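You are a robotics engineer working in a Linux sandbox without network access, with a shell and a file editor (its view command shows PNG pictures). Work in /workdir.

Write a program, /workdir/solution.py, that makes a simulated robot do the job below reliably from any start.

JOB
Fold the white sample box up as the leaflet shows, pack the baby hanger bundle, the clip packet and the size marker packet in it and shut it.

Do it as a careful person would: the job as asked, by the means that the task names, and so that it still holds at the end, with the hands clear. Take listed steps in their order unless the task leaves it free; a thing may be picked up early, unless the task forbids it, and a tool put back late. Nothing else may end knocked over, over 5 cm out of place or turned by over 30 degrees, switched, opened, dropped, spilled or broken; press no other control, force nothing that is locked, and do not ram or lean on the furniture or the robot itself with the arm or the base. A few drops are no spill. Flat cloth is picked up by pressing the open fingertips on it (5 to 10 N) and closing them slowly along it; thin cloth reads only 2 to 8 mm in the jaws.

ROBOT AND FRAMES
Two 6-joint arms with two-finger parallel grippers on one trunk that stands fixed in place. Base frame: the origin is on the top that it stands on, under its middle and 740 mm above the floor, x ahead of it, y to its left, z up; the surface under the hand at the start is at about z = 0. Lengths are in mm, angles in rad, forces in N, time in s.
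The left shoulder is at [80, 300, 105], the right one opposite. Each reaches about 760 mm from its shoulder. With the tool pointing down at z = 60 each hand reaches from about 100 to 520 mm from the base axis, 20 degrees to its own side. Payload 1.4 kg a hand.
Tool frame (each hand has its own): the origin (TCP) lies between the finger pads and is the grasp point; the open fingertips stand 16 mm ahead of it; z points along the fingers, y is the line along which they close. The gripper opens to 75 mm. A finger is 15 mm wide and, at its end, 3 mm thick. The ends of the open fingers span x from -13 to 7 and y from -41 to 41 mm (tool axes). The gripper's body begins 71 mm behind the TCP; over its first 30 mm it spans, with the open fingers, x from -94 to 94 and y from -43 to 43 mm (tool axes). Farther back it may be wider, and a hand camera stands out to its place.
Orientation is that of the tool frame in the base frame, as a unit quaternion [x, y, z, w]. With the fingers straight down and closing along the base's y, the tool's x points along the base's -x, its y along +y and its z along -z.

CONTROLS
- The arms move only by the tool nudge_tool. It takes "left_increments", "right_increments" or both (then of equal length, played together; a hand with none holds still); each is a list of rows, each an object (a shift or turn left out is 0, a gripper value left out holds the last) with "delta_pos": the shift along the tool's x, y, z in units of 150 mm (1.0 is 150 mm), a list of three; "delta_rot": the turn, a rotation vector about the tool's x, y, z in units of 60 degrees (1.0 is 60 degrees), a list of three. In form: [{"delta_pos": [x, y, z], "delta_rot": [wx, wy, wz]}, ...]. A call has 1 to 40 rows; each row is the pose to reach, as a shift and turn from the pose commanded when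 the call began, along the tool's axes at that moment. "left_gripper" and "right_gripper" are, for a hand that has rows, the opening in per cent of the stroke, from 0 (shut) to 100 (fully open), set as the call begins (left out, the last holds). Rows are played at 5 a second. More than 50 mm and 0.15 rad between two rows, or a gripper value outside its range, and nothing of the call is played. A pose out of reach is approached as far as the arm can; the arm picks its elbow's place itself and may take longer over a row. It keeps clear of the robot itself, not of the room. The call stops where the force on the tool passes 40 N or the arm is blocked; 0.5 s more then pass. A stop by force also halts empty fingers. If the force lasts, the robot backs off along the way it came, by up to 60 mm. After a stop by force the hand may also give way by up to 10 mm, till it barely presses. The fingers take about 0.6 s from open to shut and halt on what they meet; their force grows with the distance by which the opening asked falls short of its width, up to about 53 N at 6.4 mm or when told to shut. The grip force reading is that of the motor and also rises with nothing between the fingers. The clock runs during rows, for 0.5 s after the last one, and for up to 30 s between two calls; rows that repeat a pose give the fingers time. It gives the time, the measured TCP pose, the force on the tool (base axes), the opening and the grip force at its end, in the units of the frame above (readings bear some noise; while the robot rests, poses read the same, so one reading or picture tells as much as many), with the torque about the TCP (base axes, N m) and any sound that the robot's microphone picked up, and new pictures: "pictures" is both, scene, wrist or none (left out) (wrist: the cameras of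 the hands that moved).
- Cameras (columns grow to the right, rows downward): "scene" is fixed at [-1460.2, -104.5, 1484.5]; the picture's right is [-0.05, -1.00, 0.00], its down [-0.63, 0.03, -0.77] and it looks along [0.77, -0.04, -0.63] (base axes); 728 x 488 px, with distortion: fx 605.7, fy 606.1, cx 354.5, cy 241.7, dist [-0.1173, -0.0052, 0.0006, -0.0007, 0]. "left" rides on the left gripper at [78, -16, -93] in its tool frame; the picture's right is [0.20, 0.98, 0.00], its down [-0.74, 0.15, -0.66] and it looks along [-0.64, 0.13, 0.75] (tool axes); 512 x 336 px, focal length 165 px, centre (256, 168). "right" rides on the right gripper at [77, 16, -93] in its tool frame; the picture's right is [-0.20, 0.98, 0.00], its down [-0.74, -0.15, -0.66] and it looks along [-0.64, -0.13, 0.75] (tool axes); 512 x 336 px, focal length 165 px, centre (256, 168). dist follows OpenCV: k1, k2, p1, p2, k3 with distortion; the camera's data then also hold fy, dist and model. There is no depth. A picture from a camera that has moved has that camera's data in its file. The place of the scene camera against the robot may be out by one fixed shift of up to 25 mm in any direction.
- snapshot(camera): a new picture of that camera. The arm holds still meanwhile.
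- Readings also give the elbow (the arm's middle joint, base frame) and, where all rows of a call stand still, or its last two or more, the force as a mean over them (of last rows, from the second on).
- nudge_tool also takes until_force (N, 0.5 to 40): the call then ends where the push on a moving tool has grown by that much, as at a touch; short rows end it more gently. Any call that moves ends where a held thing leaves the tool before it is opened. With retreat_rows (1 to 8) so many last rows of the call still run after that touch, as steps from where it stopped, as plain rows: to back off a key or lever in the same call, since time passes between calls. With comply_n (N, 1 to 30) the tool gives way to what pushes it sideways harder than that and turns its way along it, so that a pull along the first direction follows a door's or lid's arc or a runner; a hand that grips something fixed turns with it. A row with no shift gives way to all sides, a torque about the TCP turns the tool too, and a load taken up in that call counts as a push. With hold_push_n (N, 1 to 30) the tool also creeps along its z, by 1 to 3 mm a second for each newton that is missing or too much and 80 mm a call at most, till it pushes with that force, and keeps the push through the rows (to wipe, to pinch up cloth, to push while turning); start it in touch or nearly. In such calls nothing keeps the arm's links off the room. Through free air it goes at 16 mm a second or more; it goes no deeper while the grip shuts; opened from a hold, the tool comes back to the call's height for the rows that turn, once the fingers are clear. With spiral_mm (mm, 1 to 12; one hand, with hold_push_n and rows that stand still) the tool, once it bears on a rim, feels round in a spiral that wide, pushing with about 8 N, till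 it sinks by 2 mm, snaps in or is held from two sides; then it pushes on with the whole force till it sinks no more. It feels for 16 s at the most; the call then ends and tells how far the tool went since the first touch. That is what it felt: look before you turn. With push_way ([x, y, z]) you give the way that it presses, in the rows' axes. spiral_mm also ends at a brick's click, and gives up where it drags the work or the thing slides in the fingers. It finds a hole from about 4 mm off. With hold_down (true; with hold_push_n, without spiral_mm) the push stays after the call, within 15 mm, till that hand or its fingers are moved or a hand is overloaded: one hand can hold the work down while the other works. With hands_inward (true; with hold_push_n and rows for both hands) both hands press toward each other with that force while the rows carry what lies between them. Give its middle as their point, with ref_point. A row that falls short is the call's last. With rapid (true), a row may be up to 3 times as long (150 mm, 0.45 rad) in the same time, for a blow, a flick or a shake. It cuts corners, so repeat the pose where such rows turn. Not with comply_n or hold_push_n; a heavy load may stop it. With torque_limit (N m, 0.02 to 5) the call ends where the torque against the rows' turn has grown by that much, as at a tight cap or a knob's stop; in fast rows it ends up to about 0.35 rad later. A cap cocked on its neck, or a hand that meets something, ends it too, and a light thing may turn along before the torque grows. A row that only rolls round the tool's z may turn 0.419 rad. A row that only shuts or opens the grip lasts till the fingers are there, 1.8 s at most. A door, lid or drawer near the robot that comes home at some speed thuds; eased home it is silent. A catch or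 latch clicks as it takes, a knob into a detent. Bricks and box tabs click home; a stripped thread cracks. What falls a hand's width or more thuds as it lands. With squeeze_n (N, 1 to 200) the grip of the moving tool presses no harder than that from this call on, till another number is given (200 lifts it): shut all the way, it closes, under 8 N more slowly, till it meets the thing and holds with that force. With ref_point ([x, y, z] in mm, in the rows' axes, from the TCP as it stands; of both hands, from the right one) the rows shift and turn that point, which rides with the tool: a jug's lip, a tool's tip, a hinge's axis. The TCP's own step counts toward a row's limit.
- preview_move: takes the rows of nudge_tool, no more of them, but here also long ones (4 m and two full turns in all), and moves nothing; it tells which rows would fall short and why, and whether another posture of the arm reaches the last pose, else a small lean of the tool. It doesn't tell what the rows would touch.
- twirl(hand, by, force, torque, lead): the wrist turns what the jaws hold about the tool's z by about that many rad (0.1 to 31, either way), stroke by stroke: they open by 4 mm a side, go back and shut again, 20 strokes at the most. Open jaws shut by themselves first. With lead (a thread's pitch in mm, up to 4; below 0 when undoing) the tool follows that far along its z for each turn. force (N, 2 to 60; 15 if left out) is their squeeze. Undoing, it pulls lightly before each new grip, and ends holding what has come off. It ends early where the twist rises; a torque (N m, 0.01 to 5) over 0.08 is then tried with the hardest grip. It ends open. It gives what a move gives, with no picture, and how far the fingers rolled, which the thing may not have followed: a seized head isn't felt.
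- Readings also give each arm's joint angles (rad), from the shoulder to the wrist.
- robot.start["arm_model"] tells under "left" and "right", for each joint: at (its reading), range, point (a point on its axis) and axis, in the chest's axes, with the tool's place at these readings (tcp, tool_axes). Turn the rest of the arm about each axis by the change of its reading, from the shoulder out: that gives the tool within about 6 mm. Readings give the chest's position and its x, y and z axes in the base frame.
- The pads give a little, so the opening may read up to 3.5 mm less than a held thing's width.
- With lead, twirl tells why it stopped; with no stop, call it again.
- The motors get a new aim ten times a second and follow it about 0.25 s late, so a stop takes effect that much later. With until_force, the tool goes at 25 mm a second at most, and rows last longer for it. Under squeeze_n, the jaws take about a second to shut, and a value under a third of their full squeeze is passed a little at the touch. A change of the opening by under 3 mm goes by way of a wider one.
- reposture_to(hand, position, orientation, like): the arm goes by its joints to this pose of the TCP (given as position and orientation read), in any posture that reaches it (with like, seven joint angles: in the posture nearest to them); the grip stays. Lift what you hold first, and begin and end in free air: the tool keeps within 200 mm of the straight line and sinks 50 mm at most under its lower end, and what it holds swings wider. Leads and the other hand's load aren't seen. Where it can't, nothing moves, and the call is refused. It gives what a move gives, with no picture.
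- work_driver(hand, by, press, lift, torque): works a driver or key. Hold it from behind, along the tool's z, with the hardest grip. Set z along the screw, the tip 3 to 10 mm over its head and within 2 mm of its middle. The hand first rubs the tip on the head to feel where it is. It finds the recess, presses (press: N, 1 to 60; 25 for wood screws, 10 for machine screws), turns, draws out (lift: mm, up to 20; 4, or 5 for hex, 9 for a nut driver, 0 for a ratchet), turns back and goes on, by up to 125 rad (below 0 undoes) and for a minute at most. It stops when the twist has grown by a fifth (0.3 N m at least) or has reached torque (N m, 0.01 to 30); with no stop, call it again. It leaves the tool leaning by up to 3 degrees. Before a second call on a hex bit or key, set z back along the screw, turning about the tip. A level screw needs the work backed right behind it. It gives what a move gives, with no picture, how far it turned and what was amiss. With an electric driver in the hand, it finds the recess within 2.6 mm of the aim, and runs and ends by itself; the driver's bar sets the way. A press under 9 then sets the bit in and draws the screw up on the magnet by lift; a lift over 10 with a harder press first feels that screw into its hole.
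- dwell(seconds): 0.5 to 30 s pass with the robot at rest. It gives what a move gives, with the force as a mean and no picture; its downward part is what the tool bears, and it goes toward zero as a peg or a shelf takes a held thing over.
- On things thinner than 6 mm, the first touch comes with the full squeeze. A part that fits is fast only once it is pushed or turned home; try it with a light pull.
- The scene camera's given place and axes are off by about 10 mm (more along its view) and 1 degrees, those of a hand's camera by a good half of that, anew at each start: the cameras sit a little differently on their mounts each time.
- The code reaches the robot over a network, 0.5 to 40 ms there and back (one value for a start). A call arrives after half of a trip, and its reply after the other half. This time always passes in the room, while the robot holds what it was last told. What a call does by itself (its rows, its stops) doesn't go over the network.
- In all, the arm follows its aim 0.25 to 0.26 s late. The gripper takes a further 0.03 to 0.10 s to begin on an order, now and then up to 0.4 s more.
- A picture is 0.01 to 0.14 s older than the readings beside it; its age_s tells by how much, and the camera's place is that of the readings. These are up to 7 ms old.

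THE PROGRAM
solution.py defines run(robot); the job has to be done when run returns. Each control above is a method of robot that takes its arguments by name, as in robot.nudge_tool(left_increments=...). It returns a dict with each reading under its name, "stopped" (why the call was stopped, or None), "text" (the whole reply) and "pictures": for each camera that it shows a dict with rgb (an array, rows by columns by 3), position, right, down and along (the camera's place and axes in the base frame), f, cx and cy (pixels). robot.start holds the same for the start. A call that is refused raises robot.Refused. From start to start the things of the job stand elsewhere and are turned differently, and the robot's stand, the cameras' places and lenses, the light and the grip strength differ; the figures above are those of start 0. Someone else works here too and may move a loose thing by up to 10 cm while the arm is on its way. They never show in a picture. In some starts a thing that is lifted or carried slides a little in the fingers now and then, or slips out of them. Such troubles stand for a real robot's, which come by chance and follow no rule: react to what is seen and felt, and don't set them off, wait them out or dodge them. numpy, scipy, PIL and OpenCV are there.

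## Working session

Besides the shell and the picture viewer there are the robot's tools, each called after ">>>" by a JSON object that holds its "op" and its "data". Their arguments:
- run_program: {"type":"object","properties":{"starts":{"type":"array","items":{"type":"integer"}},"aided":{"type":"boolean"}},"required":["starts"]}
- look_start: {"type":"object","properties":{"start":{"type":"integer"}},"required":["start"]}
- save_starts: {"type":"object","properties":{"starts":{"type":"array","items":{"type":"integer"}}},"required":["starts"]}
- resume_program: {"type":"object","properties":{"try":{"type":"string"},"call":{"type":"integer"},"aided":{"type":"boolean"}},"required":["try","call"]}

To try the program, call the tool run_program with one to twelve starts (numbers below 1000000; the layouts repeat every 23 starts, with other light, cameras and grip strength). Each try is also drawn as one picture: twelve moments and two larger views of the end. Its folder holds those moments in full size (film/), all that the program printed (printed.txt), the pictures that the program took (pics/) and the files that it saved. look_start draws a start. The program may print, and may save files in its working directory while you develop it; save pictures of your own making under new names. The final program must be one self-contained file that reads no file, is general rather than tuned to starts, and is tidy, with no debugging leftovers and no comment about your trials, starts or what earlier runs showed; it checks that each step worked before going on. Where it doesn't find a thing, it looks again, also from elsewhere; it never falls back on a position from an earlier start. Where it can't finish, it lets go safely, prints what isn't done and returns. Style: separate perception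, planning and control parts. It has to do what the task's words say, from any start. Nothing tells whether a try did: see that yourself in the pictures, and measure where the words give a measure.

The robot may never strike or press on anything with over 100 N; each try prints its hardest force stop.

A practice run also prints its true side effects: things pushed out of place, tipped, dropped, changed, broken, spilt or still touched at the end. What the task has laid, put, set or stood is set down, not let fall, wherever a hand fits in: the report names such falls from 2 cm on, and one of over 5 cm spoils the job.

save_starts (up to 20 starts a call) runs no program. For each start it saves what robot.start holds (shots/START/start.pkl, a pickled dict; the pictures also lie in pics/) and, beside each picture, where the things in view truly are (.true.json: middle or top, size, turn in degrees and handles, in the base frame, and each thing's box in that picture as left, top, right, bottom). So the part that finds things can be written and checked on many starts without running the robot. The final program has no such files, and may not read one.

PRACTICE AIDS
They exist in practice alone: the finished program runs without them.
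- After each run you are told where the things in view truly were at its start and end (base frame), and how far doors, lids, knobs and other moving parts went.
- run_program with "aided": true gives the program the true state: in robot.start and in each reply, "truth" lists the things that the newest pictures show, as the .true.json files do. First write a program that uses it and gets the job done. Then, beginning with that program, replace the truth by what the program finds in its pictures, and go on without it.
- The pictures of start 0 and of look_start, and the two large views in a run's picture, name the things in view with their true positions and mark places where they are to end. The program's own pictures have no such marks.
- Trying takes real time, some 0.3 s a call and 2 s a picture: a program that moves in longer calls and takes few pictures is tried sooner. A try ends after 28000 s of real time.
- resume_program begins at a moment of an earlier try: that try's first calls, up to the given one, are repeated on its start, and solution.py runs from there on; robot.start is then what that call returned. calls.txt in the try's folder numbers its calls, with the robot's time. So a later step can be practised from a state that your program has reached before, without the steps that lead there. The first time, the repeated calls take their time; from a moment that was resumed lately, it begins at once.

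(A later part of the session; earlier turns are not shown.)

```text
1118 END {'ls': 89, 'lfe': 90, 'lbe': 90, 'fw': 90, 'wt': 83, 'iw': 96, 'bw': 88, 'llw': 90, 'l': 92, 'rs': 89, 'rfe': 90, 'rbe': 
1118 sim 2013 real 2473 cpu 223 mem 264

start 19: the program ran to its end; ended at 1987 s after 1110 calls; force stops 3, the hardest at 40 N; side effects: none; picture: runs/070_start19/film.png
truly, at the start (base frame, mm): white sample box middle [344.0, -405.0, 2.0], turned 54.0 degrees; baby hanger bundle middle [90.0, 155.0, 8.0], turned -141.0 degrees; white sample box inside top [343.0, -404.0, 3.0], turned 54.0 degrees; clip packet middle [375.0, 264.0, 9.0], turned -84.0 degrees; size marker packet middle [560.0, -616.0, 9.0], turned -87.0 degrees; white sample box right side middle [428.0, -292.0, 2.0], turned to 0.0 degrees (shut 90.0, open 0.0); white sample box right back ear middle [333.0, -222.0, 2.0], turned to 0.0 degrees (shut 90.0, open 0.0); white sample box right front ear middle [522.0, -361.0, 2.0], turned to -0.0 degrees (shut 90.0, open 0.0); white sample box back wall middle [247.0, -334.0, 2.0], turned to -0.0 degrees (shut 90.0, open 0.0); white sample box front wall middle [442.0, -477.0, 2.0], turned to -0.0 degrees (shut 90.0, open 0.0); white sample box wall top middle [468.0, -496.0, 2.0], turned to -0.0 degrees (shut 90.0, open 0.0); white sample box right lid wing middle [228.0, -159.0, 2.0], turned to 0.0 degrees (shut 90.0, open 0.0); leaflet middle [514.0, -50.0, 133.0], turned -43.0 degrees; white sample box inner wall middle [493.0, -515.0, 2.0], turned to -0.0 degrees (shut 90.0, open 0.0); white sample box lid middle [154.0, -265.0, 2.0], turned to 0.0 degrees (shut 90.0, open 0.0); white sample box left side middle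 [261.0, -519.0, 2.0], turned to 0.0 degrees (shut 90.0, open 0.0)
truly, at the end (base frame, mm): white sample box middle [307.0, -334.0, 2.0], turned 23.0 degrees; baby hanger bundle middle [297.0, -315.0, 11.0], turned 21.0 degrees; white sample box inside top [306.0, -332.0, 3.0], turned 23.0 degrees; clip packet middle [368.0, -345.0, 12.0], turned -70.0 degrees; size marker packet middle [262.0, -376.0, 12.0], turned -68.0 degrees; white sample box right lid wing middle [314.0, -71.0, 24.0], turned to 86.4 degrees (shut 90.0, open 0.0); white sample box lid flap middle [179.0, -28.0, 24.0], turned to 68.6 degrees (shut 90.0, open 0.0); white sample box lid middle [215.0, -116.0, 2.0], turned to -0.0 degrees (shut 90.0, open 0.0); white sample box left lid wing middle [118.0, -153.0, 24.0], turned to 96.0 degrees (shut 90.0, open 0.0); white sample box back wall middle [260.0, -223.0, 2.0], turned to 0.0 degrees (shut 90.0, open 0.0); white sample box right back ear middle [348.0, -218.0, 31.0], turned to 84.5 degrees (shut 90.0, open 0.0); white sample box left back ear middle [196.0, -282.0, 31.0], turned to 84.2 degrees (shut 90.0, open 0.0); leaflet middle [536.0, -79.0, 133.0], turned -38.0 degrees; white sample box right side middle [410.0, -291.0, 31.0], turned to 89.0 degrees (shut 90.0, open 0.0); white sample box left side middle [204.0, -377.0, 31.0], turned to 90.0 degrees (shut 90.0, open 0.0); white sample box wall top middle [341.0, -416.0, 60.0], turned to 84.0 degrees (shut 90.0, open 0.0)
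truly, parts that move: white sample box right side turns from 90 (shut) to 0 (open) degrees: 0 at the start, 0 to 148.5 on the way, 89 at the end; white sample box right back ear turns from 90 (shut) to 0 (open) degrees: 0 at the start, -29.7 to 151.6 on the way, 84.5 at the end; white sample box right front ear turns from 90 (shut) to 0 (open) degrees: -0 at the start, -29.3 to 151.4 on the way, 89.6 at the end; white sample box back wall turns from 90 (shut) to 0 (open) degrees: -0 at the start, -5.7 to 11.9 on the way, 0 at the end; white sample box front wall turns from 90 (shut) to 0 (open) degrees: -0 at the start, -0.9 to 90.5 on the way, 89.5 at the end; white sample box wall top turns from 90 (shut) to 0 (open) degrees: -0 at the start, -2.9 to 86.9 on the way, 84 at the end; white sample box right lid wing turns from 90 (shut) to 0 (open) degrees: 0 at the start, 0 to 153.3 on the way, 86.4 at the end; white sample box inner wall turns from 90 (shut) to 0 (open) degrees: -0 at the start, -0 to 131.5 on the way, 95.2 at the end
1085 trying again, as a move was stopped in row 17 (left hand): the force on the tool passed its limit at 40 N (the readings are f
1100 trying again, as a move was stopped in row 5 (left hand): the force on the tool passed its limit at 40 N (the readings are fr
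1110 FAIL step 12 Failure('4 tries did not do it') [('shut', 2896), ('until', 2733)]
1110 sim 1987 real 2409 cpu 253 mem 277

start 20: the program ran to its end; ended at 2115 s after 1177 calls; force stops 2, the hardest at 40 N; side effects: samples flap is still touched; picture: runs/070_start20/film.png
truly, at the start (base frame, mm): white sample box middle [286.0, -379.0, 2.0], turned 41.0 degrees; baby hanger bundle middle [139.0, 132.0, 8.0], turned -159.0 degrees; white sample box inside top [285.0, -378.0, 3.0], turned 41.0 degrees; clip packet middle [374.0, 86.0, 9.0], turned -149.0 degrees; size marker packet middle [676.0, -612.0, 9.0], turned -82.0 degrees; white sample box right side middle [392.0, -287.0, 2.0], turned to 0.0 degrees (shut 90.0, open 0.0); white sample box right front ear middle [469.0, -376.0, 2.0], turned to -0.0 degrees (shut 90.0, open 0.0); white sample box right back ear middle [315.0, -198.0, 2.0], turned to 0.0 degrees (shut 90.0, open 0.0); white sample box front wall middle [365.0, -470.0, 2.0], turned to -0.0 degrees (shut 90.0, open 0.0); white sample box back wall middle [207.0, -288.0, 2.0], turned to -0.0 degrees (shut 90.0, open 0.0); white sample box wall top middle [386.0, -495.0, 2.0], turned to -0.0 degrees (shut 90.0, open 0.0); leaflet middle [603.0, -158.0, 133.0], turned -29.0 degrees; white sample box inner wall middle [407.0, -519.0, 2.0], turned to -0.0 degrees (shut 90.0, open 0.0); white sample box right lid wing middle [227.0, -112.0, 2.0], turned to 0.0 degrees (shut 90.0, open 0.0); white sample box left side middle [179.0, -471.0, 2.0], turned to 0.0 degrees (shut 90.0, open 0.0); white sample box lid middle [131.0, -200.0, 2.0], turned to 0.0 degrees (shut 90.0, open 0.0)
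truly, at the end (base frame, mm): white sample box middle [312.0, -306.0, 2.0], turned 23.0 degrees; baby hanger bundle middle [310.0, -282.0, 11.0], turned 22.0 degrees; white sample box inside top [311.0, -304.0, 3.0], turned 23.0 degrees; clip packet middle [377.0, -311.0, 12.0], turned -69.0 degrees; size marker packet middle [271.0, -348.0, 12.0], turned -68.0 degrees; white sample box lid flap middle [318.0, -320.0, 190.0], turned to 71.0 degrees (shut 90.0, open 0.0); white sample box right lid wing middle [396.0, -229.0, 117.0], turned to 90.1 degrees (shut 90.0, open 0.0); white sample box lid middle [289.0, -252.0, 127.0], turned to 53.3 degrees (shut 90.0, open 0.0); white sample box wall top middle [346.0, -388.0, 60.0], turned to 80.8 degrees (shut 90.0, open 0.0); white sample box right side middle [415.0, -263.0, 31.0], turned to 89.2 degrees (shut 90.0, open 0.0); white sample box left lid wing middle [198.0, -312.0, 117.0], turned to 87.9 degrees (shut 90.0, open 0.0); white sample box inner wall middle [344.0, -384.0, 32.0], turned to 98.4 degrees (shut 90.0, open 0.0); white sample box front wall middle [347.0, -391.0, 31.0], turned to 89.6 degrees (shut 90.0, open 0.0); white sample box right back ear middle [354.0, -192.0, 31.0], turned to 88.4 degrees (shut 90.0, open 0.0); white sample box back wall middle [273.0, -213.0, 29.0], turned to 72.3 degrees (shut 90.0, open 0.0); white sample box left side middle [208.0, -349.0, 31.0], turned to 89.0 degrees (shut 90.0, open 0.0)
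truly, parts that move: white sample box right side turns from 90 (shut) to 0 (open) degrees: 0 at the start, 0 to 148.6 on the way, 89.2 at the end; white sample box right front ear turns from 90 (shut) to 0 (open) degrees: -0 at the start, -29.6 to 151.2 on the way, 89.6 at the end; white sample box right back ear turns from 90 (shut) to 0 (open) degrees: 0 at the start, -30 to 151.2 on the way, 88.4 at the end; white sample box front wall turns from 90 (shut) to 0 (open) degrees: -0 at the start, -0.3 to 90.6 on the way, 89.6 at the end; white sample box back wall turns from 90 (shut) to 0 (open) degrees: -0 at the start, -6.8 to 90.4 on the way, 72.3 at the end; white sample box wall top turns from 90 (shut) to 0 (open) degrees: -0 at the start, -1.6 to 83.8 on the way, 80.8 at the end; white sample box inner wall turns from 90 (shut) to 0 (open) degrees: -0 at the start, -0.2 to 124.6 on the way, 98.4 at the end; white sample box right lid wing turns from 90 (shut) to 0 (open) degrees: 0 at the start, 0 to 159.2 on the way, 90.1 at the end
1118 trying again, as the left hand does not get to where it is sent
1164 trying again, as a move was stopped in row 2 (left hand): the arm was blocked (hand on something outside); the commanded pose
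1177 FAIL step 12 Failure('4 tries did not do it') [('shut', 2896), ('until', 2733)]
1177 sim 2115 real 2615 cpu 266 mem 263
```

```bash
cd /workdir; cat v/all_bg.txt; cat g.sh; for s in 1 2 3 4 11 14 16 19 20; do echo "== $s"; grep -an "variant\|STEP 1[012]\|FAIL\|trying" runs/070_start$s/full.txt | cut -c1-150 | awk -F: '{ $1=""; print }' | tail -22; done
```

```text
0: 529 sim 974 real 188 cpu 67 mem 118| high: 
6: 568 sim 1071 real 224 cpu 91 mem 138| high: 
7: 523 sim 959 real 183 cpu 72 mem 128| high: 
9: 534 sim 992 real 188 cpu 75 mem 119| high: transfer right size:5.3; 
10: 527 sim 977 real 173 cpu 95 mem 136| high: drag left clip:21.2; 
17: 534 sim 984 real 152 cpu 84 mem 119| high: 
#!/bin/sh
# usage: g.sh run from to [width]   (compact log)
awk -v a=$2 -v b=$3 '$1>=a&&$1<=b' /workdir/runs/$1/full.txt | grep -av 'travel\|back_off\|> pin\|l:pin' | sed 's/\([lr]\):[a-z_]*:[0-9][0-9]/\1/; s/tip//; s/  */ /g; s/!! .*click.*/CLICK/; s/doubt.*err/err/; s/cpu.*//; s/Style(along=/S(/; s/lean=//; s/flip=//; s/; the commanded.*//' | cut -c1-${4:-105}
== 1
 504 trying again, as a move fell short
 831    variant 15 (2, 3)
 858    variant 11 (3, 4.5)
 884    variant 15 (1, 2)
 910    variant 10 (4.5, 5.5)
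 937    variant 15 (2, 3)
 963 FAIL step 10 Failure('3 tries did not do it')
 1039 trying again, as the left hand does not get to where it is sent
 1066 trying again, as a move was stopped in row 17 (left hand)  the force on the tool passed its limit at 40 N (the readings are from after the st
 1081 trying again, as the left hand does not get to where it is sent
 1096 trying again, as the box is not where it was
 1121 trying again, as the left hand does not get to where it is sent
 1131 FAIL step 12 Failure('4 tries did not do it') [('shut', 2896), ('until', 2733)]
== 2
 875    variant 15 (2, 3)
 902    variant 11 (3, 4.5)
 929    variant 15 (1, 2)
 948 trying again, as a move fell short
 1034 trying again, as a move was stopped in row 18 (left hand)  the force on the tool passed its limit at 40 N (the readings are from after the st
 1061 trying again, as a move was stopped in row 16 (left hand)  the force on the tool passed its limit at 40 N (the readings are from after the st
 1166 trying again, as the box is not to be seen
 1180 FAIL step 12 Failure('4 tries did not do it') [('shut', 2896), ('until', 2733)]
== 3
 443 trying again, as a move was stopped in row 2 (right hand)  the held thing left the tool; the commanded pose is now the measured one
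 985    variant 15 (2, 3)
 1005 trying again, as a move fell short
 1012    variant 11 (3, 4.5)
 1038    variant 15 (1, 2)
 1057 trying again, as a move fell short
 1064    variant 10 (4.5, 5.5)
 1073 trying again, as a move fell short
 1080    variant 15 (2, 3)
 1089 trying again, as a move fell short
 1096 FAIL step 10 Failure('3 tries did not do it')
 1169 trying again, as a move was stopped in row 17 (left hand)  the force on the tool passed its limit at 40 N (the readings are from after the s
 1236 trying again, as a move fell short
 1268 trying again, as a move was stopped in row 14 (left hand)  the force on the tool passed its limit at 40 N (the readings are from after the s
 1298 trying again, as the left hand does not get to where it is sent
 1308 FAIL step 12 Failure('4 tries did not do it') [('shut', 2896), ('until', 2733)]
== 4
 514 trying again, as the box is not where it was
 853    variant 15 (2, 3)
 880    variant 11 (3, 4.5)
 906    variant 15 (1, 2)
 932    variant 10 (4.5, 5.5)
 958    variant 15 (2, 3)
 984 FAIL step 10 Failure('3 tries did not do it')
 1218 trying again, as a move fell short
 1225 FAIL step 12 Failure('a move fell short') [('shut', 2896), ('until', 2731), ('look', 2199), ('travel', 2058), ('play', 2045), ('send', 1951)
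== 11
 920    variant 15 (2, 3)
 947    variant 11 (3, 4.5)
 973    variant 15 (1, 2)
 999    variant 10 (4.5, 5.5)
 1026    variant 15 (2, 3)
 1052 FAIL step 10 Failure('3 tries did not do it')
 1139 trying again, as a move was stopped in row 12 (left hand)  the force on the tool passed its limit at 40 N (the readings are from after the s
 1151 trying again, as a move was stopped in row 4 (left hand)  the force on the tool passed its limit at 40 N (the readings are from after the st
 1163 trying again, as a move was stopped in row 4 (left hand)  the force on the tool passed its limit at 40 N (the readings are from after the st
 1175 trying again, as a move was stopped in row 6 (left hand)  the force on the tool passed its limit at 40 N (the readings are from after the st
 1182 FAIL step 12 Failure('4 tries did not do it') [('shut', 2896), ('until', 2733)]
== 14
 389 trying again, as a move was stopped in row 2 (left hand)  the force on the tool passed its limit at 40 N (the readings are from after the stop
 489 trying again, as a move was stopped in row 3 (right hand)  the held thing left the tool; the commanded pose is now the measured one
 579 trying again, as a move fell short
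 882    variant 15 (2, 3)
 909    variant 11 (3, 4.5)
 935    variant 15 (1, 2)
 961    variant 10 (4.5, 5.5)
 987    variant 15 (2, 3)
 1013 FAIL step 10 Failure('3 tries did not do it')
 1082 trying again, as a move was stopped in row 17 (left hand)  the force on the tool passed its limit at 40 N (the readings are from after the s
== 16
 423 trying again, as a move was stopped in row 2 (right hand)  the held thing left the tool; the commanded pose is now the measured one
 463 trying again, as a move was stopped in row 2 (right hand)  the held thing left the tool; the commanded pose is now the measured one
 837    variant 15 (2, 3)
 864    variant 11 (3, 4.5)
 890    variant 15 (1, 2)
 916    variant 10 (4.5, 5.5)
 942    variant 15 (2, 3)
 968 FAIL step 10 Failure('3 tries did not do it')
== 19
 440 trying again, as a move was stopped in row 3 (right hand)  the held thing left the tool; the commanded pose is now the measured one
 464 trying again, as a move was stopped in row 2 (right hand)  the held thing left the tool; the commanded pose is now the measured one
 825 trying again, as a move was stopped in row 17 (right hand)  the held thing left the tool; the commanded pose is now the measured one
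 907    variant 15 (2, 3)
 924 trying again, as a move fell short
 1020 trying again, as no free path for the left arm
 1048 trying again, as a move was stopped in row 21 (left hand)  the force on the tool passed its limit at 40 N (the readings are from after the st
 1063 trying again, as the box is not where it was
 1085 trying again, as a move was stopped in row 17 (left hand)  the force on the tool passed its limit at 40 N (the readings are from after the s
 1100 trying again, as a move was stopped in row 5 (left hand)  the force on the tool passed its limit at 40 N (the readings are from after the st
 1110 FAIL step 12 Failure('4 tries did not do it') [('shut', 2896), ('until', 2733)]
== 20
 465 trying again, as a move was stopped in row 2 (right hand)  the held thing left the tool; the commanded pose is now the measured one
 844    variant 15 (2, 3)
 871    variant 11 (3, 4.5)
 898    variant 15 (1, 2)
 925    variant 10 (4.5, 5.5)
 952    variant 15 (2, 3)
 978 FAIL step 10 Failure('3 tries did not do it')
 1066 trying again, as a move was stopped in row 12 (left hand)  the force on the tool passed its limit at 40 N (the readings are from after the st
 1079 trying again, as a move was stopped in row 3 (left hand)  the force on the tool passed its limit at 40 N (the readings are from after the sto
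 1118 trying again, as the left hand does not get to where it is sent
 1164 trying again, as a move was stopped in row 2 (left hand)  the arm was blocked (hand on something outside); the commanded pose is now the mea
 1177 FAIL step 12 Failure('4 tries did not do it') [('shut', 2896), ('until', 2733)]
```

```bash
cd /workdir && cat src/f_skills.py
```

```text
# ======================================================================================
# Control: what the hands do to the box and the things
# ======================================================================================

TOUCH = 4.0
FIRST_STROKE, LAST_STROKE = 25.0, 58.0


class Hands:
    """Single actions. Each ends with the hand clear of the box, and notes what it expects to have done."""

    def __init__(self, rig, eyes):
        self.rig, self.eyes, self.world = rig, eyes, rig.world
        self.left, self.right = rig.arms['left'], rig.arms['right']
        self.chosen, self.shunned = None, []

    def choose(self, choice, alone=False):
        """The best way to do an action; the last way chosen before a trouble is shunned for a while."""
        cost, option = choice.best(self.world, alone=alone, shunned=self.shunned)
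        if cost >= 1000:
            raise Failure(f'the {choice.hand} hand cannot reach where it is needed')
        self.chosen = repr(option)
        return option

    def approach(self, tool, opening):
        self.right.travel(tool, opening)
        self.eyes.glance('right')

    def expect(self, angles):
        self.world.box = self.world.box.folded(angles)

    def pinch(self):
        """Shut the right hand on card."""
        self.right.stay(opening=0, hold=3)
        if not 0.8 < self.right.opening < 8:
            raise Failure('the jaws did not shut on the card')

    def back_off(self, arm):
        """Let go of whatever a hand holds or presses on, and draw it back."""
        if arm.pushing:
            arm.stay()
        if arm.tool[2, 3] < 110:
            arm.stay(opening=min(STROKE, arm.opening + 22), hold=2)
            ways = [shift(z=up) @ arm.aim @ shift(z=-back) for up, back in ((25, 45), (0, 50), (0, 30), (0, 10))]
            arm.move(next((way for way in ways if joint_margin(joints_for(arm.hand, way)) > 2), arm.aim), speed=70)

    def let_go(self):
        """After a trouble: draw the hands back as far as they will go. A fingertip on the flat lid may stay."""
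        for arm in (self.right, self.left):
            if arm is self.right or arm.opening > 2 or arm.tool[2, 3] > 30:
                with contextlib.suppress(Failure):
                    self.back_off(arm)

    def lift_off(self, arm):
        if arm.pushing:
            arm.stay()
        if arm.tool[2, 3] < 40:
            arm.move(shift(z=35) @ arm.aim)

    def rest(self, arm):
        if travel_cost(rest_posture(arm.hand), arm.goal) > 0.05:
            self.lift_off(arm)
            arm.travel(rest_posture(arm.hand), STROKE)

    def pin(self):
        """The left hand presses on the flat lid and stays there."""
        arm, box = self.left, self.world.box
        if not arm.pushing:
            spot, pitch = self.choose(pin_choice(box), alone=True)
            tool = reaching('left', apply(box.place, (*spot, CARD)), pitch)
            if gap(tool, arm.tool)[0] > 20:
                self.lift_off(arm)
                arm.travel(shift(z=30) @ tool, 0)
                arm.move(shift(z=-8) @ tool, speed=35)
            arm.move(tool, push=(-PIN_FORCE * Z, FINGERTIP), hold=1)

    def persist(self, action, *arguments, **options):
        """Go on with a move of the right hand that is stopped only because card snaps or slides along its fingers."""
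        pinned = self.left.pushing
        for _ in range(5):
            try:
                return action(*arguments, **options)
            except Stopped:
                if pinned:
                    self.pin()
        return action(*arguments, **options)

    def level(self, style, crease, tilt, opening):
        """Tilt the pressing hand till both fingertips bear, or the outer one would miss a flat edge. Gives the tilt."""
        arm, last = self.right, 0.0
        for _ in range(6):
            arm.move(style.stroking(crease, tilt, opening), push=style.pressing(PRESS, opening), hold=1)
            force, moment = crease[:3, :3].T @ arm.force, 1000 * crease[:3, :3].T @ arm.moment
            balance = (moment[0] - FINGERTIP[2] * force[1]) / max(force[2], 5.0) / (opening / 2 + 1.5)
            if -0.7 < balance < 0.55 or last * balance < 0:
                break
            tilt, last = tilt + 0.7 * np.sign(balance), balance
        return tilt

    def roll_up(self, style, crease, length, now, top):
        """One fingertip presses by a crease, the other takes the panel's edge, and the hand rolls inward.
        Tells whether the edge stayed on the finger. On flat card the jaws close no further than is needed for that,
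        or they would drag the box along."""
        arm, span, flat = self.right, length * cosd(now), now < 15
        opening, tilt = min(STROKE, span + 12 + min(now, 8)), -2.7 * flat
        asked = span - (10 if top <= FIRST_STROKE else 18) if flat else 0.0
        push, held = style.pressing(PRESS, span), False
        arm.stay(opening=opening)
        arm.land(style.stroking(crease, tilt, opening), crease[:3, 1])
        with contextlib.suppress(Stopped):
            if flat:
                tilt = self.level(style, crease, tilt, opening)
            else:
                arm.stay(push=push)
            self.persist(arm.move, style.stroking(crease, tilt, span + (2 if flat else -8)), opening=asked, squeeze=17,
                         push=push, hold=5)
            if flat and arm.opening > asked + 1.5:
                tilt = FIRST_STROKE
                arm.move([style.stroking(crease, angle, span + 2) for angle in (2, 8, tilt)], spin=25, push=push)
            held = arm.opening > asked + 1.2
            while held and tilt < (top if arm.opening > 12 else 38):
                tilt = min(top if arm.opening > 12 else 38, tilt + 20)
                arm.move(style.stroking(crease, tilt, arm.opening + 2, -1), spin=25, push=push)
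                held = arm.opening > asked + 1.2
            if held:
                self.rig.wait(2)
            if held and arm.opening < 12:
                tilt = -3
                arm.move(style.stroking(crease, tilt, 3), spin=25, push=(-TOUCH * Z, FINGERTIP))
            arm.stay(push=style.pressing(TOUCH, arm.opening))
        if not held:
            arm.move(style.tool(crease, -3, 10, tilt, arm.opening), speed=70, hold=1)
        arm.move(style.tool(crease, -3, 9, tilt, STROKE), opening=STROKE, speed=70, hold=1)
        above = 25 if top <= FIRST_STROKE else length + 20
        arm.move([style.tool(crease, -5, 25, 0.7 * tilt, STROKE), style.tool(crease, -3, above, 0, STROKE)])
        return held

    def stroke(self, name):
        """Lift a lying panel further. A short stroke first raises the edge of flat card, so that it can be taken well."""
        box, length = unrolled(self.world.box, name), PANELS[name].length
        style, crease, now = self.choose(stroke_choice(box, name)), box.crease(name), box.angles[name]
        self.approach(style.tool(crease, -3, 22 + length * sind(now), 0, STROKE), STROKE)
        raised = now >= 7 or any(self.roll_up(style, crease, length, 0, FIRST_STROKE) for _ in range(3))
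        held = raised and self.roll_up(style, crease, length, max(now, 8), LAST_STROKE)
        self.world.box = box.folded({name: now + 6 if not held else 35 if now < 15 else max(now + 5, 58)})

    def take_panel(self, style, name, radius):
        """Grip a raised panel with the fingers in line with it. Gives the angle at which it is then held."""
        box, length = self.world.box, PANELS[name].length
        now, crease = box.angles[name], box.crease(name)
        angle = max(now, min(now + 22, 72))
        self.approach(style.holding(crease, angle, length + 24), 34 + 2 * length * sind(angle - now) / 1.5)
        self.right.move(style.holding(crease, angle, radius), speed=60)
        self.pinch()
        return angle

    def leave_panel(self, style, name, angle):
        self.expect({name: angle})
        self.right.stay(opening=24, hold=1)
        self.right.move(style.holding(self.world.box.crease(name), angle, PANELS[name].length + 28))

    def bend_side(self, name):
        """Fold a raised side far over, so that it stands upright when it has sprung back."""
        arm, crease = self.right, self.world.box.crease(name)
        style = self.choose(side_choice(self.world.box, name))
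        first = self.take_panel(style, name, SIDE_GRIP)
        over = SIDE_OVER + (6 if first > 76 else 0)
        arm.move([style.holding(crease, first + share * (over - first), SIDE_GRIP, 4 * share)
                  for share in np.linspace(0.2, 1, 5)], push=(-3 * Z, FINGERTIP), hold=1)
        self.rig.wait(8)
        arm.move([style.holding(crease, angle, SIDE_GRIP) for angle in np.linspace(over, 86, 4)[1:]])
        self.leave_panel(style, name, 86)

    def bend_wing(self, name):
        arm, crease = self.right, self.world.box.crease(name)
        style = self.choose(wing_choice(self.world.box, name))
        first = self.take_panel(style, name, WING_GRIP)
        arm.move([style.holding(crease, angle, WING_GRIP) for angle in np.linspace(first, 90 + WING_TILT, 5)[1:]],
                 spin=25, push=(-3 * Z, FINGERTIP))
        arm.move(wing_pressed(style, crease), opening=WING_OPENING, speed=25, push=(-9 * Z, FINGERTIP), hold=3)
        self.rig.wait(6)
        arm.move([style.holding(crease, angle, WING_GRIP) for angle in (135, 115, 95)])
        self.leave_panel(style, name, 91)

    def bend_ear(self, name):
        arm, box = self.right, self.world.box
        way, now = self.choose(ear_choice(box, name)), box.angles[name]
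        first, final = now + way.askew, way.end == EAR_OVER
        self.approach(way.tool(box, name, now, -14, way.askew), 40 + way.askew)
        arm.move(way.tool(box, name, now, 28, way.askew), speed=60)
        arm.move(way.tool(box, name, first), opening=0, hold=1)
        self.pinch()
        arm.move([way.tool(box, name, angle) for angle in np.linspace(first, way.end + 2, 8)[1:]], hold=1)
        if final:
            self.rig.wait(9 if now > 68 else 5)
        rest = max(ear_rest(way.end), first)
        arm.move([way.tool(box, name, angle) for angle in np.linspace(way.end, rest, 4)[1:]])
        arm.stay(opening=20, hold=1)
        arm.move(way.tool(box, name, rest, -16))
        self.expect({name: rest})

    def break_front(self):
        """Bend the front wall's crease for the first time, as in a stroke."""
        arm, box = self.right, self.world.box
        style, crease, inward = self.choose(break_choice(box)), box.crease('front wall'), box.place[:3, 1]
        self.approach(style.tool(crease, behind_inner_wall(box), 72, 0, STROKE), STROKE)
        arm.move(style.tool(crease, behind_inner_wall(box), 20, 0, STROKE), speed=60)
        arm.move(style.tool(crease, 5, 10, 0, STROKE), speed=60, push=(1.5 * inward, FINGERTIP))
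        arm.move(style.tool(crease, -7, 1.5, 0, STROKE), speed=40, push=(2 * inward - 2 * Z, FINGERTIP))
        push = style.pressing(PRESS + 1, 63)
        arm.stay(push=push)
        self.persist(arm.move, style.stroking(crease, 0, 63), opening=0, squeeze=16, push=push, hold=6)
        with contextlib.suppress(Stopped):
            for tilt, hold in ((19, 0), (31, 0), (42, 12)):
                if arm.opening > 48:
                    arm.move(style.stroking(crease, tilt, arm.opening + 2), spin=25, push=push, hold=hold)
            if arm.opening > 48:
                arm.move(style.stroking(crease, 20, arm.opening + 2), push=style.pressing(8, 63))
            arm.stay(push=style.pressing(2, 63))
        arm.move(style.tool(crease, -3, 6, 18, STROKE), opening=STROKE, hold=2)
        arm.move([style.tool(crease, 8, 14, 10, STROKE), style.tool(crease, 22, 95, 5, STROKE)])
        self.expect({'front wall': 20})

    def raise_front(self):
        """Stand the front wall up against the ears by its inner wall."""
        arm, box = self.right, self.world.box
        style, steps, force = self.choose(front_choice(box)), front_raising(box), np.zeros(3)
        self.approach(holding_front(style, box, *steps[0], 66), 60)
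        arm.move(holding_front(style, box, *steps[0]), speed=60)
        self.pinch()
        for step in steps[1:]:
            force = arm.follow(holding_front(style, box, *step), force, 6, speed=50, spin=25)
        arm.stay(push=(force, FINGERTIP))
        self.rig.wait(6)
        arm.move([holding_front(style, box, 68, 126), holding_front(style, box, 48, 112)], speed=50)
        arm.stay(opening=24, hold=1)
        arm.move(holding_front(style, box, 48, 112, 72))
        self.expect({'front wall': 47, 'wall top': 8, 'inner wall': 56})

    def roll_inner_wall(self):
        """Push the inner wall over the ears, squeeze the double wall and press on it till the tabs click home."""
        arm, box = self.right, self.world.box
        style, crease, force = self.choose(roll_choice(box)), box.crease('front wall'), np.zeros(3)
        first, *steps = rolling(box)
        self.approach(shift(z=30) @ style.tool(crease, *first), first[-1])
        arm.move(style.tool(crease, *first), speed=60)
        for *place, width in steps:
            jaws = {'speed': 50} if abs(width - arm.opening) < 2 else {'speed': 25, 'opening': width * (width > 10)}
            force = self.persist(arm.follow, style.tool(crease, *place, width), force, 15, style.inner(width), hold=2, **jaws)
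        self.rig.clicks = 0
        if apply(arm.tool, FINGERTIP)[2] < 48 and 5 < arm.opening < 24:
            self.press_wall_top(style)
        self.persist(arm.stay, opening=40, hold=2)
        arm.move(shift(z=65) @ arm.aim)
        self.expect(LATCHED if self.rig.clicks else {'front wall': 55, 'wall top': 35, 'inner wall': 75})

    def press_wall_top(self, style):
        """With the double wall between the jaws, the gripper's body presses on it till both tabs have clicked home and
        its creases have set. The pads would take the load by their friction, so they hold it lightly and are levered up."""
        arm, box, asked = self.right, self.world.box, DOUBLE_WALL - 1.4
        for _ in range(7):
            self.persist(arm.stay, opening=24, hold=1)
            self.persist(arm.move, [straddling(style, box, 24, 25, 0.2), straddling(style, box, 24, 25, 1)], speed=60)
            self.persist(arm.move, straddling(style, box, 10, 22, 1), opening=asked, hold=6)
            for force, lever, hold in ((18, 0, 2), (27, 20, 3), (30, 45, 6), (30, 70, 10)):
                if self.rig.clicks < 2:
                    self.persist(arm.stay, push=(-force * Z, PALM - lever * X), hold=hold)
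            asked = np.clip(asked + np.clip(DOUBLE_WALL - arm.opening, -0.6, 0.6), 6.5, 9.0)
            if self.rig.clicks >= 2:
                self.persist(arm.stay, opening=13, push=(-30 * Z, PALM - 20 * X), hold=38)
            elif arm.opening < DOUBLE_WALL:
                self.persist(arm.stay, squeeze=3, push=(-30 * Z, PALM - 45 * X), hold=10)
            self.persist(arm.move, shift(z=9) @ arm.aim, hold=1)
            if self.rig.clicks >= 2:
                break

    def slide(self, goal):
        """Slide the box by one of its sides toward a place, as far as one grip will take it."""
        arm, box = self.right, self.world.box
        self.rest(self.left)
        name, style, route = plan_carry(self.world, box, box_route(self.world, box, goal))
        self.approach(wall_tool(style, box, name, 84), 36 + max(0.0, 72 - box.angles[name]))
        arm.move(wall_tool(style, box, name), speed=60)
        self.pinch()
        arm.move([wall_tool(style, box.moved(place), name) for place in route], speed=70, spin=20, hold=1)
        self.world.box = box.moved(route[-1])
        arm.stay(opening=28, hold=1)
        arm.move(wall_tool(style, self.world.box, name, 86))

    def swing_lid(self, way, last):
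        """The left hand pushes the lid over; on the tuck it also presses toward the hinge, so as not to slide off."""
        box, force = self.world.box, np.zeros(3)
        self.left.travel(way.tool(box, box.swing, 32), way.opening)
        for swing in [*np.linspace(box.swing, last, int(abs(last - box.swing) / 12) + 2), last]:
            self.world.box = box.swung(swing)
            outward, normal = self.world.box.panel('lid')[:3, 1:3].T
            force = normal * (force @ normal) - bool(way.opening) * np.interp(swing, (45, 80), INWARD) * outward
            force = self.left.follow(way.tool(box, swing), force, 6, way.tip, (normal,), speed=90, hold=1)

    def raise_lid(self):
        """Fold the back wall up by the lid while the right hand presses on the floor, and let it spring back."""
        box = self.world.box
        spot, *slant = self.choose(floor_press_choice(box), alone=True)
        way, tool = self.choose(lid_choice(box, SWING_RAISED), alone=True), reaching('right', apply(box.place, (*spot, CARD)), *slant)
        self.approach(shift(z=80) @ tool, 0)
        self.right.move(shift(z=15) @ tool)
        self.right.move(shift(z=-5) @ tool, speed=35)
        self.right.move(tool, push=(-PRESS * Z, FINGERTIP))
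        self.swing_lid(way, SWING_RAISED)
        self.rig.wait(6)
        self.left.move([way.tool(box, swing) for swing in np.linspace(SWING_RAISED, SWING_REST - 5, 5)[1:]], speed=90)
        self.world.box = box.swung(SWING_REST)
        self.left.move(way.tool(box, SWING_REST - 5, 75), speed=70)
        self.right.stay()
        self.right.move(shift(z=80) @ tool)

    def push_lid(self):
        """The left hand swings the lid over while the right one keeps the box from sliding, and stays on it."""
        box = self.world.box
        style, way = self.choose(stop_choice(box)), self.choose(lid_choice(box, SWING_OVER), alone=True)
        self.approach(stop_tool(style, box, 35), 0)
        self.right.move(stop_tool(style, box), speed=50)
        self.swing_lid(way, SWING_OVER - 6)
        self.right.move(stop_tool(style, box, 35), speed=50)
        self.world.box = box.swung(SWING_OVER)

    def straddle_hinge(self):
        """The right hand holds the lid while the left one changes over to the hinge, and stays there."""
        box, backward = self.world.box, self.world.box.place[:3, 1]
        slant, style = self.choose(takeover_choice(box)), self.choose(astride_choice(box), alone=True)
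        self.right.travel(lid_touch(box, slant, 30), 0)
        self.right.move(lid_touch(box, slant, -3), speed=50, push=(-Z, FINGERTIP))
        if box_distance(apply(self.left.tool, FINGERTIP), box) < 25:
            self.left.move(shift(*45 * Z + 30 * backward) @ self.left.aim, speed=70)
        self.world.box = box = box.swung(SWING_BEND)
        self.right.move(lid_touch(box, slant), speed=50, push=(-1.5 * Z, FINGERTIP))
        self.left.travel(shift(*20 * backward + 25 * Z) @ astride(style, box), ASTRIDE_OPENING)
        force, tip = np.zeros(3), style.inner(ASTRIDE_OPENING)
        for back, up in ((8, 10), (-3, 5), (-3, 0)):
            force = self.left.follow(shift(*back * backward + up * Z) @ astride(style, box), force, 5, tip, speed=40, hold=1)
        self.right.move(lid_touch(box, slant, 40), speed=30)
        self.hold_lid(style, box, force - 2 * Z)
        return style

    def hold_lid(self, style, box, force):
        """The left hand, astride the hinge, presses the lid down to where a box has it. Gives the force for that."""
        for _ in range(2):
            force = self.left.follow(astride(style, box), force, 14, style.inner(ASTRIDE_OPENING), (Z,), speed=30, hold=1)
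        return force

    def tuck_in(self, holding):
        """The right hand pushes the tuck back till it hangs inside the front wall, and both hands lower the lid."""
        box, backward = self.world.box, self.world.box.place[:3, 1]
        style, push, press = self.choose(tuck_choice(box)), np.zeros(3), -3 * Z - 3 * backward
        stop = apply(self.left.tool, holding.outer(ASTRIDE_OPENING))
        self.right.travel(tuck_tool(style, box, 20), TUCK_OPENING)
        for step in tucking(box):
            slid = (apply(self.left.tool, holding.outer(ASTRIDE_OPENING)) - stop) @ backward
            for _ in range(2):
                push = self.right.follow(shift(*slid * backward) @ tuck_tool(style, step), push, 12, style.outer(TUCK_OPENING),
                                         (backward, Z), speed=40, hold=1)
            if step.swing > SWING_BENT:
                press = self.hold_lid(holding, step, press)
        self.right.move(shift(*-45 * backward + 25 * Z) @ self.right.aim, speed=50)
        self.world.box = step.folded({'tuck': 97.0})

    def press_lid(self):
        """Press the lid home, and keep it there for a while, so that its crease sets."""
        arm, box = self.right, self.world.box
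        style = self.choose(press_choice(box))
        arm.travel(lid_pressed(style, box, 25), LID_OPENING)
        arm.move(lid_pressed(style, box), speed=40, push=(-2 * Z, FINGERTIP))
        if box_distance(apply(self.left.tool, FINGERTIP), box) < 25:
            self.left.move(shift(*25 * box.place[:3, 1] + 50 * Z) @ self.left.aim, speed=60)
        self.world.box = box = box.folded({'tuck': 90.0}).swung(180)
        arm.move(lid_pressed(style, box), speed=25, push=(-5 * Z, FINGERTIP), hold=1)
        arm.stay(push=(-14 * Z, FINGERTIP), hold=1)
        self.rig.wait(8)
        arm.stay()
        arm.move(shift(z=55) @ arm.aim, speed=40)

    def hover(self, arm, name, targets, dislikes):
        """Go above a thing and look at it, till the hand stands right for it. Gives the grip and the target."""
        world = self.world
        for _ in range(4):
            before = world.items[name]
            style, index = self.choose(transfer_choice(world, arm.hand, name, before, targets, dislikes))
            arm.travel(item_tool(style, name, before, HOVER), item_opening(name))
            self.eyes.check(arm.hand, name)
            if np.all(np.less(gap(before, world.items[name]), (14, 12))):
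                return style, targets[index]
        raise Failure(f'the {name} does not stay where it is seen')

    def transfer(self, arm, name, targets, dislikes=None):
        """Pick a thing up and set it down at one of the targets."""
        world, item = self.world, ITEMS[name]
        style, target = self.hover(arm, name, targets, dislikes)
        start = world.items[name]
        arm.move([item_tool(style, name, start, 35), item_tool(style, name, start)], speed=70, hold=1)
        arm.stay(opening=0, squeeze=25, hold=6)

        def check_hold():
            if not item.width / 2 - 1.5 < arm.opening < item.width + 12:
                raise Failure(f'the {name} is not in the hand')

        check_hold()
        arm.move(item_tool(style, name, start, HOVER), speed=90)
        check_hold()
        load = apply(inverse(item_tool(style, name, np.eye(4))), outline_points(item.shape, 40.0) * (1, 1, 0))
        arm.travel(item_tool(style, name, target, HOVER), load=load)
        check_hold()
        world.items[name] = target
        arm.move(item_tool(style, name, target), speed=60, hold=1)
        arm.stay(opening=arm.opening + 13, hold=2)
        arm.move(item_tool(style, name, target, HOVER), speed=90)
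        arm.stay(opening=STROKE, hold=1)
        self.eyes.check(arm.hand, name)

    def drag(self, arm, name):
        """Draw a thing nearer that lies too far off to be gripped."""
        world = self.world
        self.eyes.inspect(arm.hand, name)
        (point, way), *slant = self.choose(drag_choice(world, arm.hand, name))
        arm.travel(reaching(arm.hand, point + 45 * Z, *slant), 0)
        arm.move(reaching(arm.hand, point, *slant), speed=50, push=(-3 * Z, FINGERTIP), hold=1)
        arm.move([reaching(arm.hand, point + share * way, *slant) for share in (0.5, 1)], speed=50,
                 push=(1.5 * unit(way) - 6 * Z, FINGERTIP))
        arm.move(reaching(arm.hand, point + way + 55 * Z, *slant))
        world.items[name] = shift(*way) @ world.items[name]
        self.eyes.inspect(arm.hand, name)
```

```bash
cd /workdir && grep -n "^def \|^class " src/c_planning.py | awk -F'[ (:]' '{printf "%s:%s ", $1, $3}'; echo; sed -n "$(grep -n '^SWING_REST\|^SWING_' src/c_planning.py | head -1 | cut -d: -f1),$(grep -n '^def press_choice' src/c_planning.py | cut -d: -f1)p" src/c_planning.py
```

```text
22:arm_spheres 41:segment_distance 47:self_clearance 61:base_spheres 65:standing_spheres 71:sphere_distance 77:leaflet_distance 86:box_distance 94:World 144:joint_line 155:find_path 204:free_path 216:pan_posture 221:rest_posture 225:aimed_postures 238:view_postures 254:steep_view 261:travel_cost 265:view_gains 272:view_costs 277:best_view 283:tip_measures 300:Key 309:Choice 342:work_place 347:base_room 352:box_room 357:lifting_cost 363:choose_place 383:box_route 410:Style 442:styles 446:reaching 452:unrolled 459:stroke_choice 473:side_choice 484:wing_pressed 490:wing_choice 500:EarWay 521:ear_rest 525:ear_choice 540:ears_choices 548:pin_choice 562:behind_inner_wall 568:break_choice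 578:holding_front 584:front_raising 588:front_choice 601:rolling 621:straddling 628:roll_choice 634:sides_choices 640:front_choices 648:wall_tool 652:wall_choice 661:plan_carry 688:LidWay 712:lid_choice 724:floor_press_choice 732:raising_choices 736:stop_tool 741:stop_choice 747:lid_touch 752:takeover_choice 762:astride 769:astride_choice 780:tuck_tool 787:tucking 794:tuck_choice 804:lid_pressed 811:press_choice 818:tuck_inside 824:closing_choices 839:packed_places 843:item_tool 847:item_opening 851:transfer_choice 863:packing_cost 870:parking_places 895:drag_choice 
SWING_RAISED, SWING_REST = 84.0, 30.0
SWING_OVER, SWING_BEND, SWING_BENT, SWING_IN = 140.0, 151.0, 155.0, 168.0
TUCK_TAKE, TUCK_BENT = 15.0, 110.0
INWARD = (2.0, 3.0)


class LidWay(NamedTuple):
    """The left fingers behind the lid, pointing forward over the box and downward. Open, they take the tuck's outer
    face with the pad of the lower one; shut, they push on the back of the lid."""
    along: float
    yaw: float
    roll: float
    pitches: tuple
    opening: float

    @property
    def tip(self):
        return FINGERTIP + np.sign(self.roll) * self.opening / 2 * Y

    def tool(self, box, swing, off=0.0):
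        """With off, the fingertip is that far behind and below where it touches."""
        box, pitch = box.swung(swing), np.interp(swing, (SWING_REST, SWING_OVER), self.pitches)
        if self.opening:
            point = apply(box.panel('tuck'), (self.along, TUCK_TAKE, -CARD / 2)) + off * box.place[:3, 1]
        else:
            point = apply(box.panel('lid'), (self.along, PANELS['lid'].length - 28 + off, -CARD / 2 - 0.7 * off))
        return (pose(box.place[:3, :3], point) @ turn(Z, self.yaw) @ turn(X, pitch - 90) @ turn(Z, self.roll - 90)
                @ DOWN @ shift(*-self.tip))


def lid_choice(box, last):
    """A lid that lies flat can only be taken by its tuck."""
    if last == SWING_RAISED:
        ways = itertools.product((40, 60), (15, 0, -15), (-100, -80, 80, 100), ((45, 20), (45, 0), (40, -10)), [64.0])
    else:
        ways = itertools.product((45, 60, 75), (0, -15), (-100, -80, 80, 100), ((15, 25), (25, 25), (30, 35)), [0.0])
    return Choice('left', [LidWay(*each) for each in ways], lambda way: [
        Key(way.tool(box, box.swing, 32), way.opening, box, ('lid', 'tuck')),
        *[Key(way.tool(box, swing), way.opening, box.swung(swing), ('lid', 'tuck')) for swing in np.linspace(box.swing, last, 5)]],
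        lambda way: 0.01 * abs(way.yaw) + 0.003 * way.along - 0.01 * way.pitches[1] + 0.4)


def floor_press_choice(box):
    """The right hand presses on the floor while the lid is first raised."""
    def keys(option):
        tool = reaching('right', apply(box.place, (*option[0], CARD)), *option[1:])
        return [Key(shift(z=80) @ tool, 0, box), Key(tool, 0, box.swung(SWING_RAISED), (), (-PRESS * Z, FINGERTIP))]
    return Choice('right', itertools.product(itertools.product((-40, 0), (-20, -40)), (-10, 0, 15), (0, 60, -60)), keys)


def raising_choices(box):
    return [floor_press_choice(box), lid_choice(box, SWING_RAISED)]


def stop_tool(style, box, off=0.0):
    """The shut fingers stand before the front wall as a stop, and lean away from the lid's path."""
    return style.tool(box.crease('front wall'), 5 + off, 22 + off, -32)


def stop_choice(box):
    over = box.swung(SWING_OVER)
    return Choice('right', [Style(*each) for each in itertools.product((-40, -60), LEANS, (0, 1))], lambda style: [
        Key(stop_tool(style, box, off), 0, over, FRONT + FRONT_EARS) for off in (0, 35)], Style.dislike)


def lid_touch(box, slant, off=0.0):
    """The right fingertips on the lid, near its front edge."""
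    return reaching('right', apply(box.panel('lid'), (-50, PANELS['lid'].length - 28, -CARD / 2 - off)), *slant)


def takeover_choice(box):
    over, lower = box.swung(SWING_OVER), box.swung(SWING_BEND)
    return Choice('right', itertools.product((10, 20, 30, 45), (0, 40, -40, 80, -80)), lambda slant: [
        Key(lid_touch(each, slant, off), 0, each) for each, off in ((over, 30), (over, 0), (lower, 0), (lower, 40))],
        lambda slant: 0.005 * (slant[0] + abs(slant[1])))


ASTRIDE_OPENING, ASTRIDE_TILT = 58.0, 32.0


def astride(style, box):
    """One left fingertip stands behind the back wall as a stop, and the other holds the lid down."""
    ahead = ASTRIDE_OPENING * cosd(ASTRIDE_TILT) - CARD / 2
    height = PANELS['back wall'].length + (ahead * sind(box.swing) + CARD / 2) / -cosd(box.swing)
    return style.tool(box.crease('back wall'), -ahead, height, -ASTRIDE_TILT, ASTRIDE_OPENING)


def astride_choice(box):
    bend, inside = box.swung(SWING_BEND), box.swung(SWING_IN)
    return Choice('left', [Style(10, lean, flip) for lean in LEANS for flip in (0, 1)], lambda style: [
        Key(shift(*20 * box.place[:3, 1] + 25 * Z) @ astride(style, bend), ASTRIDE_OPENING, bend),
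        Key(astride(style, inside), ASTRIDE_OPENING, inside, ('lid', 'back wall') + BACK_EARS,
            (-10 * Z, style.inner(ASTRIDE_OPENING)))], Style.dislike)


TUCK_OPENING, TUCK_TOUCH = 50.0, 34.0


def tuck_tool(style, box, off=0.0):
    """The pad of the outer finger on the tuck's outer face, and the inner finger just above the lid."""
    frame, tilt = box.crease('front wall'), np.interp(box.swing + box.angles['tuck'], (210, 255), (-12, -24))
    y, z = apply(inverse(frame) @ box.panel('tuck'), (0, TUCK_TOUCH, -CARD / 2 - off))[1:]
    return style.tool(frame, y - TUCK_OPENING * cosd(tilt), max(z, 65.0) - TUCK_OPENING * sind(tilt), tilt, TUCK_OPENING)


def tucking(box):
    """The states of the box while the tuck is pushed back, and then while the lid sinks with the tuck behind the wall."""
    swings = np.linspace(box.swing, SWING_BENT, 5)
    steps = [*zip(np.linspace(box.angles['tuck'], TUCK_BENT, 5), swings), (TUCK_BENT - 3, 162.0), (TUCK_BENT - 7, SWING_IN)]
    return [box.folded({'tuck': angle}).swung(swing) for angle, swing in steps]


def tuck_choice(box):
    steps = tucking(box.swung(SWING_BEND))
    return Choice('right', [Style(*each) for each in itertools.product((0, -20), (-20, -10, 0, 10, 20), (0, 1))], lambda style: [
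        Key(tuck_tool(style, each, off), TUCK_OPENING, each, ('tuck', 'lid') + FRONT)
        for each, off in [(steps[0], 20)] + [(each, 0) for each in steps[::2]]], Style.dislike)


LID_OPENING = 37.0


def lid_pressed(style, box, off=0.0):
    """One fingertip on the lid, and the other above the top of the front wall."""
    frame = box.crease('front wall')
    y, z = apply(inverse(frame) @ box.panel('lid'), (0, PANELS['lid'].length - 30, -CARD / 2))[1:]
    return style.tool(frame, y, z + off, 1 + max(0.0, 180 - box.swing), LID_OPENING)


def press_choice(box):
```

```bash
cd /workdir && ./g.sh 070_start16 836 864 190; ./g.sh 070_start16 889 918 190
```

```text
837 read [837] agree 0.82/98 err(0.8 -0.6 -0.2) wt84+6 iw96-6 lbe84-3 
837 variant 15 (2, 3)
837 > raise_lid
837 choice 0.0 ((-40, -20), 0, 60)
837 choice 0.5 LidWay(along=40, yaw=0, roll=-100, pitches=(45, 0), opening=64.0)
841 r58 [-42 -19 17] e[-3 2 -1]1d F[0 0 2] g0.0 
842 r59 [-39 -22 3] e[0 -1 5]0d F[2 -2 7] g0.0 
843 r60 [-39 -21 2] e[0 0 -1]0d F[-2 2 14] g0.0 
843 > swing_lid 84.0
845 l50 [33 304 39] e[-3 -2 2]1d F[0 7 -1] g64.0 t=86
846 l50 [34 298 76] e[-2 -3 -4]1d F[-1 2 -3] g64.0 bw=5 l=6
847 l50 [34 280 121] e[-2 -5 -1]1d F[0 3 -2] g64.0 bw=12 l=12
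848 l50 [34 259 164] e[-2 -6 3]1d F[0 7 -3] g64.0 bw=18 l=14 t=84
849 l50 [33 235 194] e[-3 -3 -1]1d F[-1 6 -2] g63.9 bw=2
850 l50 [33 204 216] e[-3 -3 -8]1d F[-1 8 -3] g63.9 
851 l50 [33 167 237] e[-3 -4 -9]1d F[0 7 -3] g63.9 
852 l50 [32 127 244] e[-4 -4 -17]2d F[0 10 -3] g63.9 
853 l50 [32 86 241] e[-4 -4 -27]3d F[0 12 -3] g63.9 l=-1
854 l50 [32 85 246] e[-4 -6 -22]2d F[0 11 -4] g63.9 
856 l63 [36 278 128] e[0 -1 -8]2d F[0 -6 0] g63.9 t=69
857 l65 [36 348 141] e[0 -5 5]1d F[-1 -4 1] g63.9 
858 r66 [-40 -22 5] e[0 -1 2]1d F[-1 1 -1] g0.0 
859 r67 [-39 -22 81] e[0 -1 -2]0d F[0 1 -3] g0.0 
861 read [861] agree 0.90/227 err(1.2 -0.5 0.1) wt84+6 iw96-6 
864 read [861, 864] agree 0.87/379 err(0.8 -1.0 -0.0) wt84+6 iw96-6 
864 variant 11 (3, 4.5)
864 > raise_lid
864 choice 0.0 ((-40, -20), 0, 60)
864 choice 0.5 LidWay(along=40, yaw=0, roll=-100, pitches=(45, 0), opening=64.0)
890 read [887, 890] agree 0.91/408 err(0.1 -1.4 -0.1) wt84+6 iw96-6 t69-4 rlw90+3 
890 variant 15 (1, 2)
890 > raise_lid
890 choice 0.0 ((-40, -20), 0, 60)
890 choice 0.5 LidWay(along=40, yaw=0, roll=-100, pitches=(45, 0), opening=64.0)
894 r58 [-44 -19 19] e[-4 2 1]1d F[-1 0 1] g0.0 
895 r59 [-41 -22 4] e[-1 -1 6]0d F[0 1 6] g0.0 
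896 r60 [-41 -21 2] e[-1 0 -1]0d F[-2 3 14] g0.0 
896 > swing_lid 84.0
898 l50 [36 305 46] e[1 -2 3]1d F[-1 7 0] g64.0 l=-2 t=85
899 l50 [36 295 91] e[1 -2 -1]0d F[0 1 -4] g64.0 bw=10 l=2
900 l50 [36 276 139] e[1 -3 2]1d F[0 6 -2] g64.0 bw=18 l=7 t=81
901 l50 [35 250 177] e[0 -2 -2]0d F[1 5 -2] g64.0 bw=25 l=11
902 l50 [34 221 209] e[-1 1 -5]1d F[1 9 -3] g64.0 bw=29 l=14 t=86
903 l50 [33 178 239] e[-2 -2 -4]1d F[1 6 -2] g63.9 bw=5
904 l50 [32 134 254] e[-3 -2 -7]1d F[-1 9 -4] g63.9 
905 l50 [32 87 258] e[-3 -3 -12]1d F[0 10 -3] g63.9 l=-1
906 l50 [32 87 258] e[-3 -3 -11]1d F[0 10 -5] g63.9 
908 l63 [33 278 133] e[-1 -2 -4]0d F[0 -5 2] g63.9 (540 -36 29) t=69
909 l65 [34 348 144] e[0 -7 7]2d F[0 -4 1] g63.9 
910 r66 [-42 -21 4] e[-1 -1 1]0d F[-1 1 -1] g0.0 
911 r67 [-40 -23 82] e[1 -2 -1]1d F[0 -1 -2] g0.0 
913 read [913] agree 0.86/221 err(0.0 -0.8 -0.0) wt84+6 iw96-6 t69-3 
916 read [913, 916] agree 0.86/362 err(-0.2 -1.2 -0.2) wt84+6 iw96-6 t69-7 rlw90+3 
916 variant 10 (4.5, 5.5)
916 > raise_lid
916 choice 0.0 ((-40, -20), 0, 60)
916 choice 0.5 LidWay(along=40, yaw=0, roll=-100, pitches=(45, 0), opening=64.0)
```

```bash
cd /workdir; for s in 1 2 19 20 11; do echo "== $s"; awk '/swing_lid 84/{f=1} f&&/l:swing_lid/{print} /read/{f=0}' runs/070_start$s/full.txt | sed 's/\([lr]\):[a-z_]*:[0-9][0-9]/\1/; s/tip//; s/  */ /g' | cut -c1-100 | awk '{k++} (k-1)%10<7' | head -21; done
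```

```text
== 1
== 2
== 19
== 20
== 11
```

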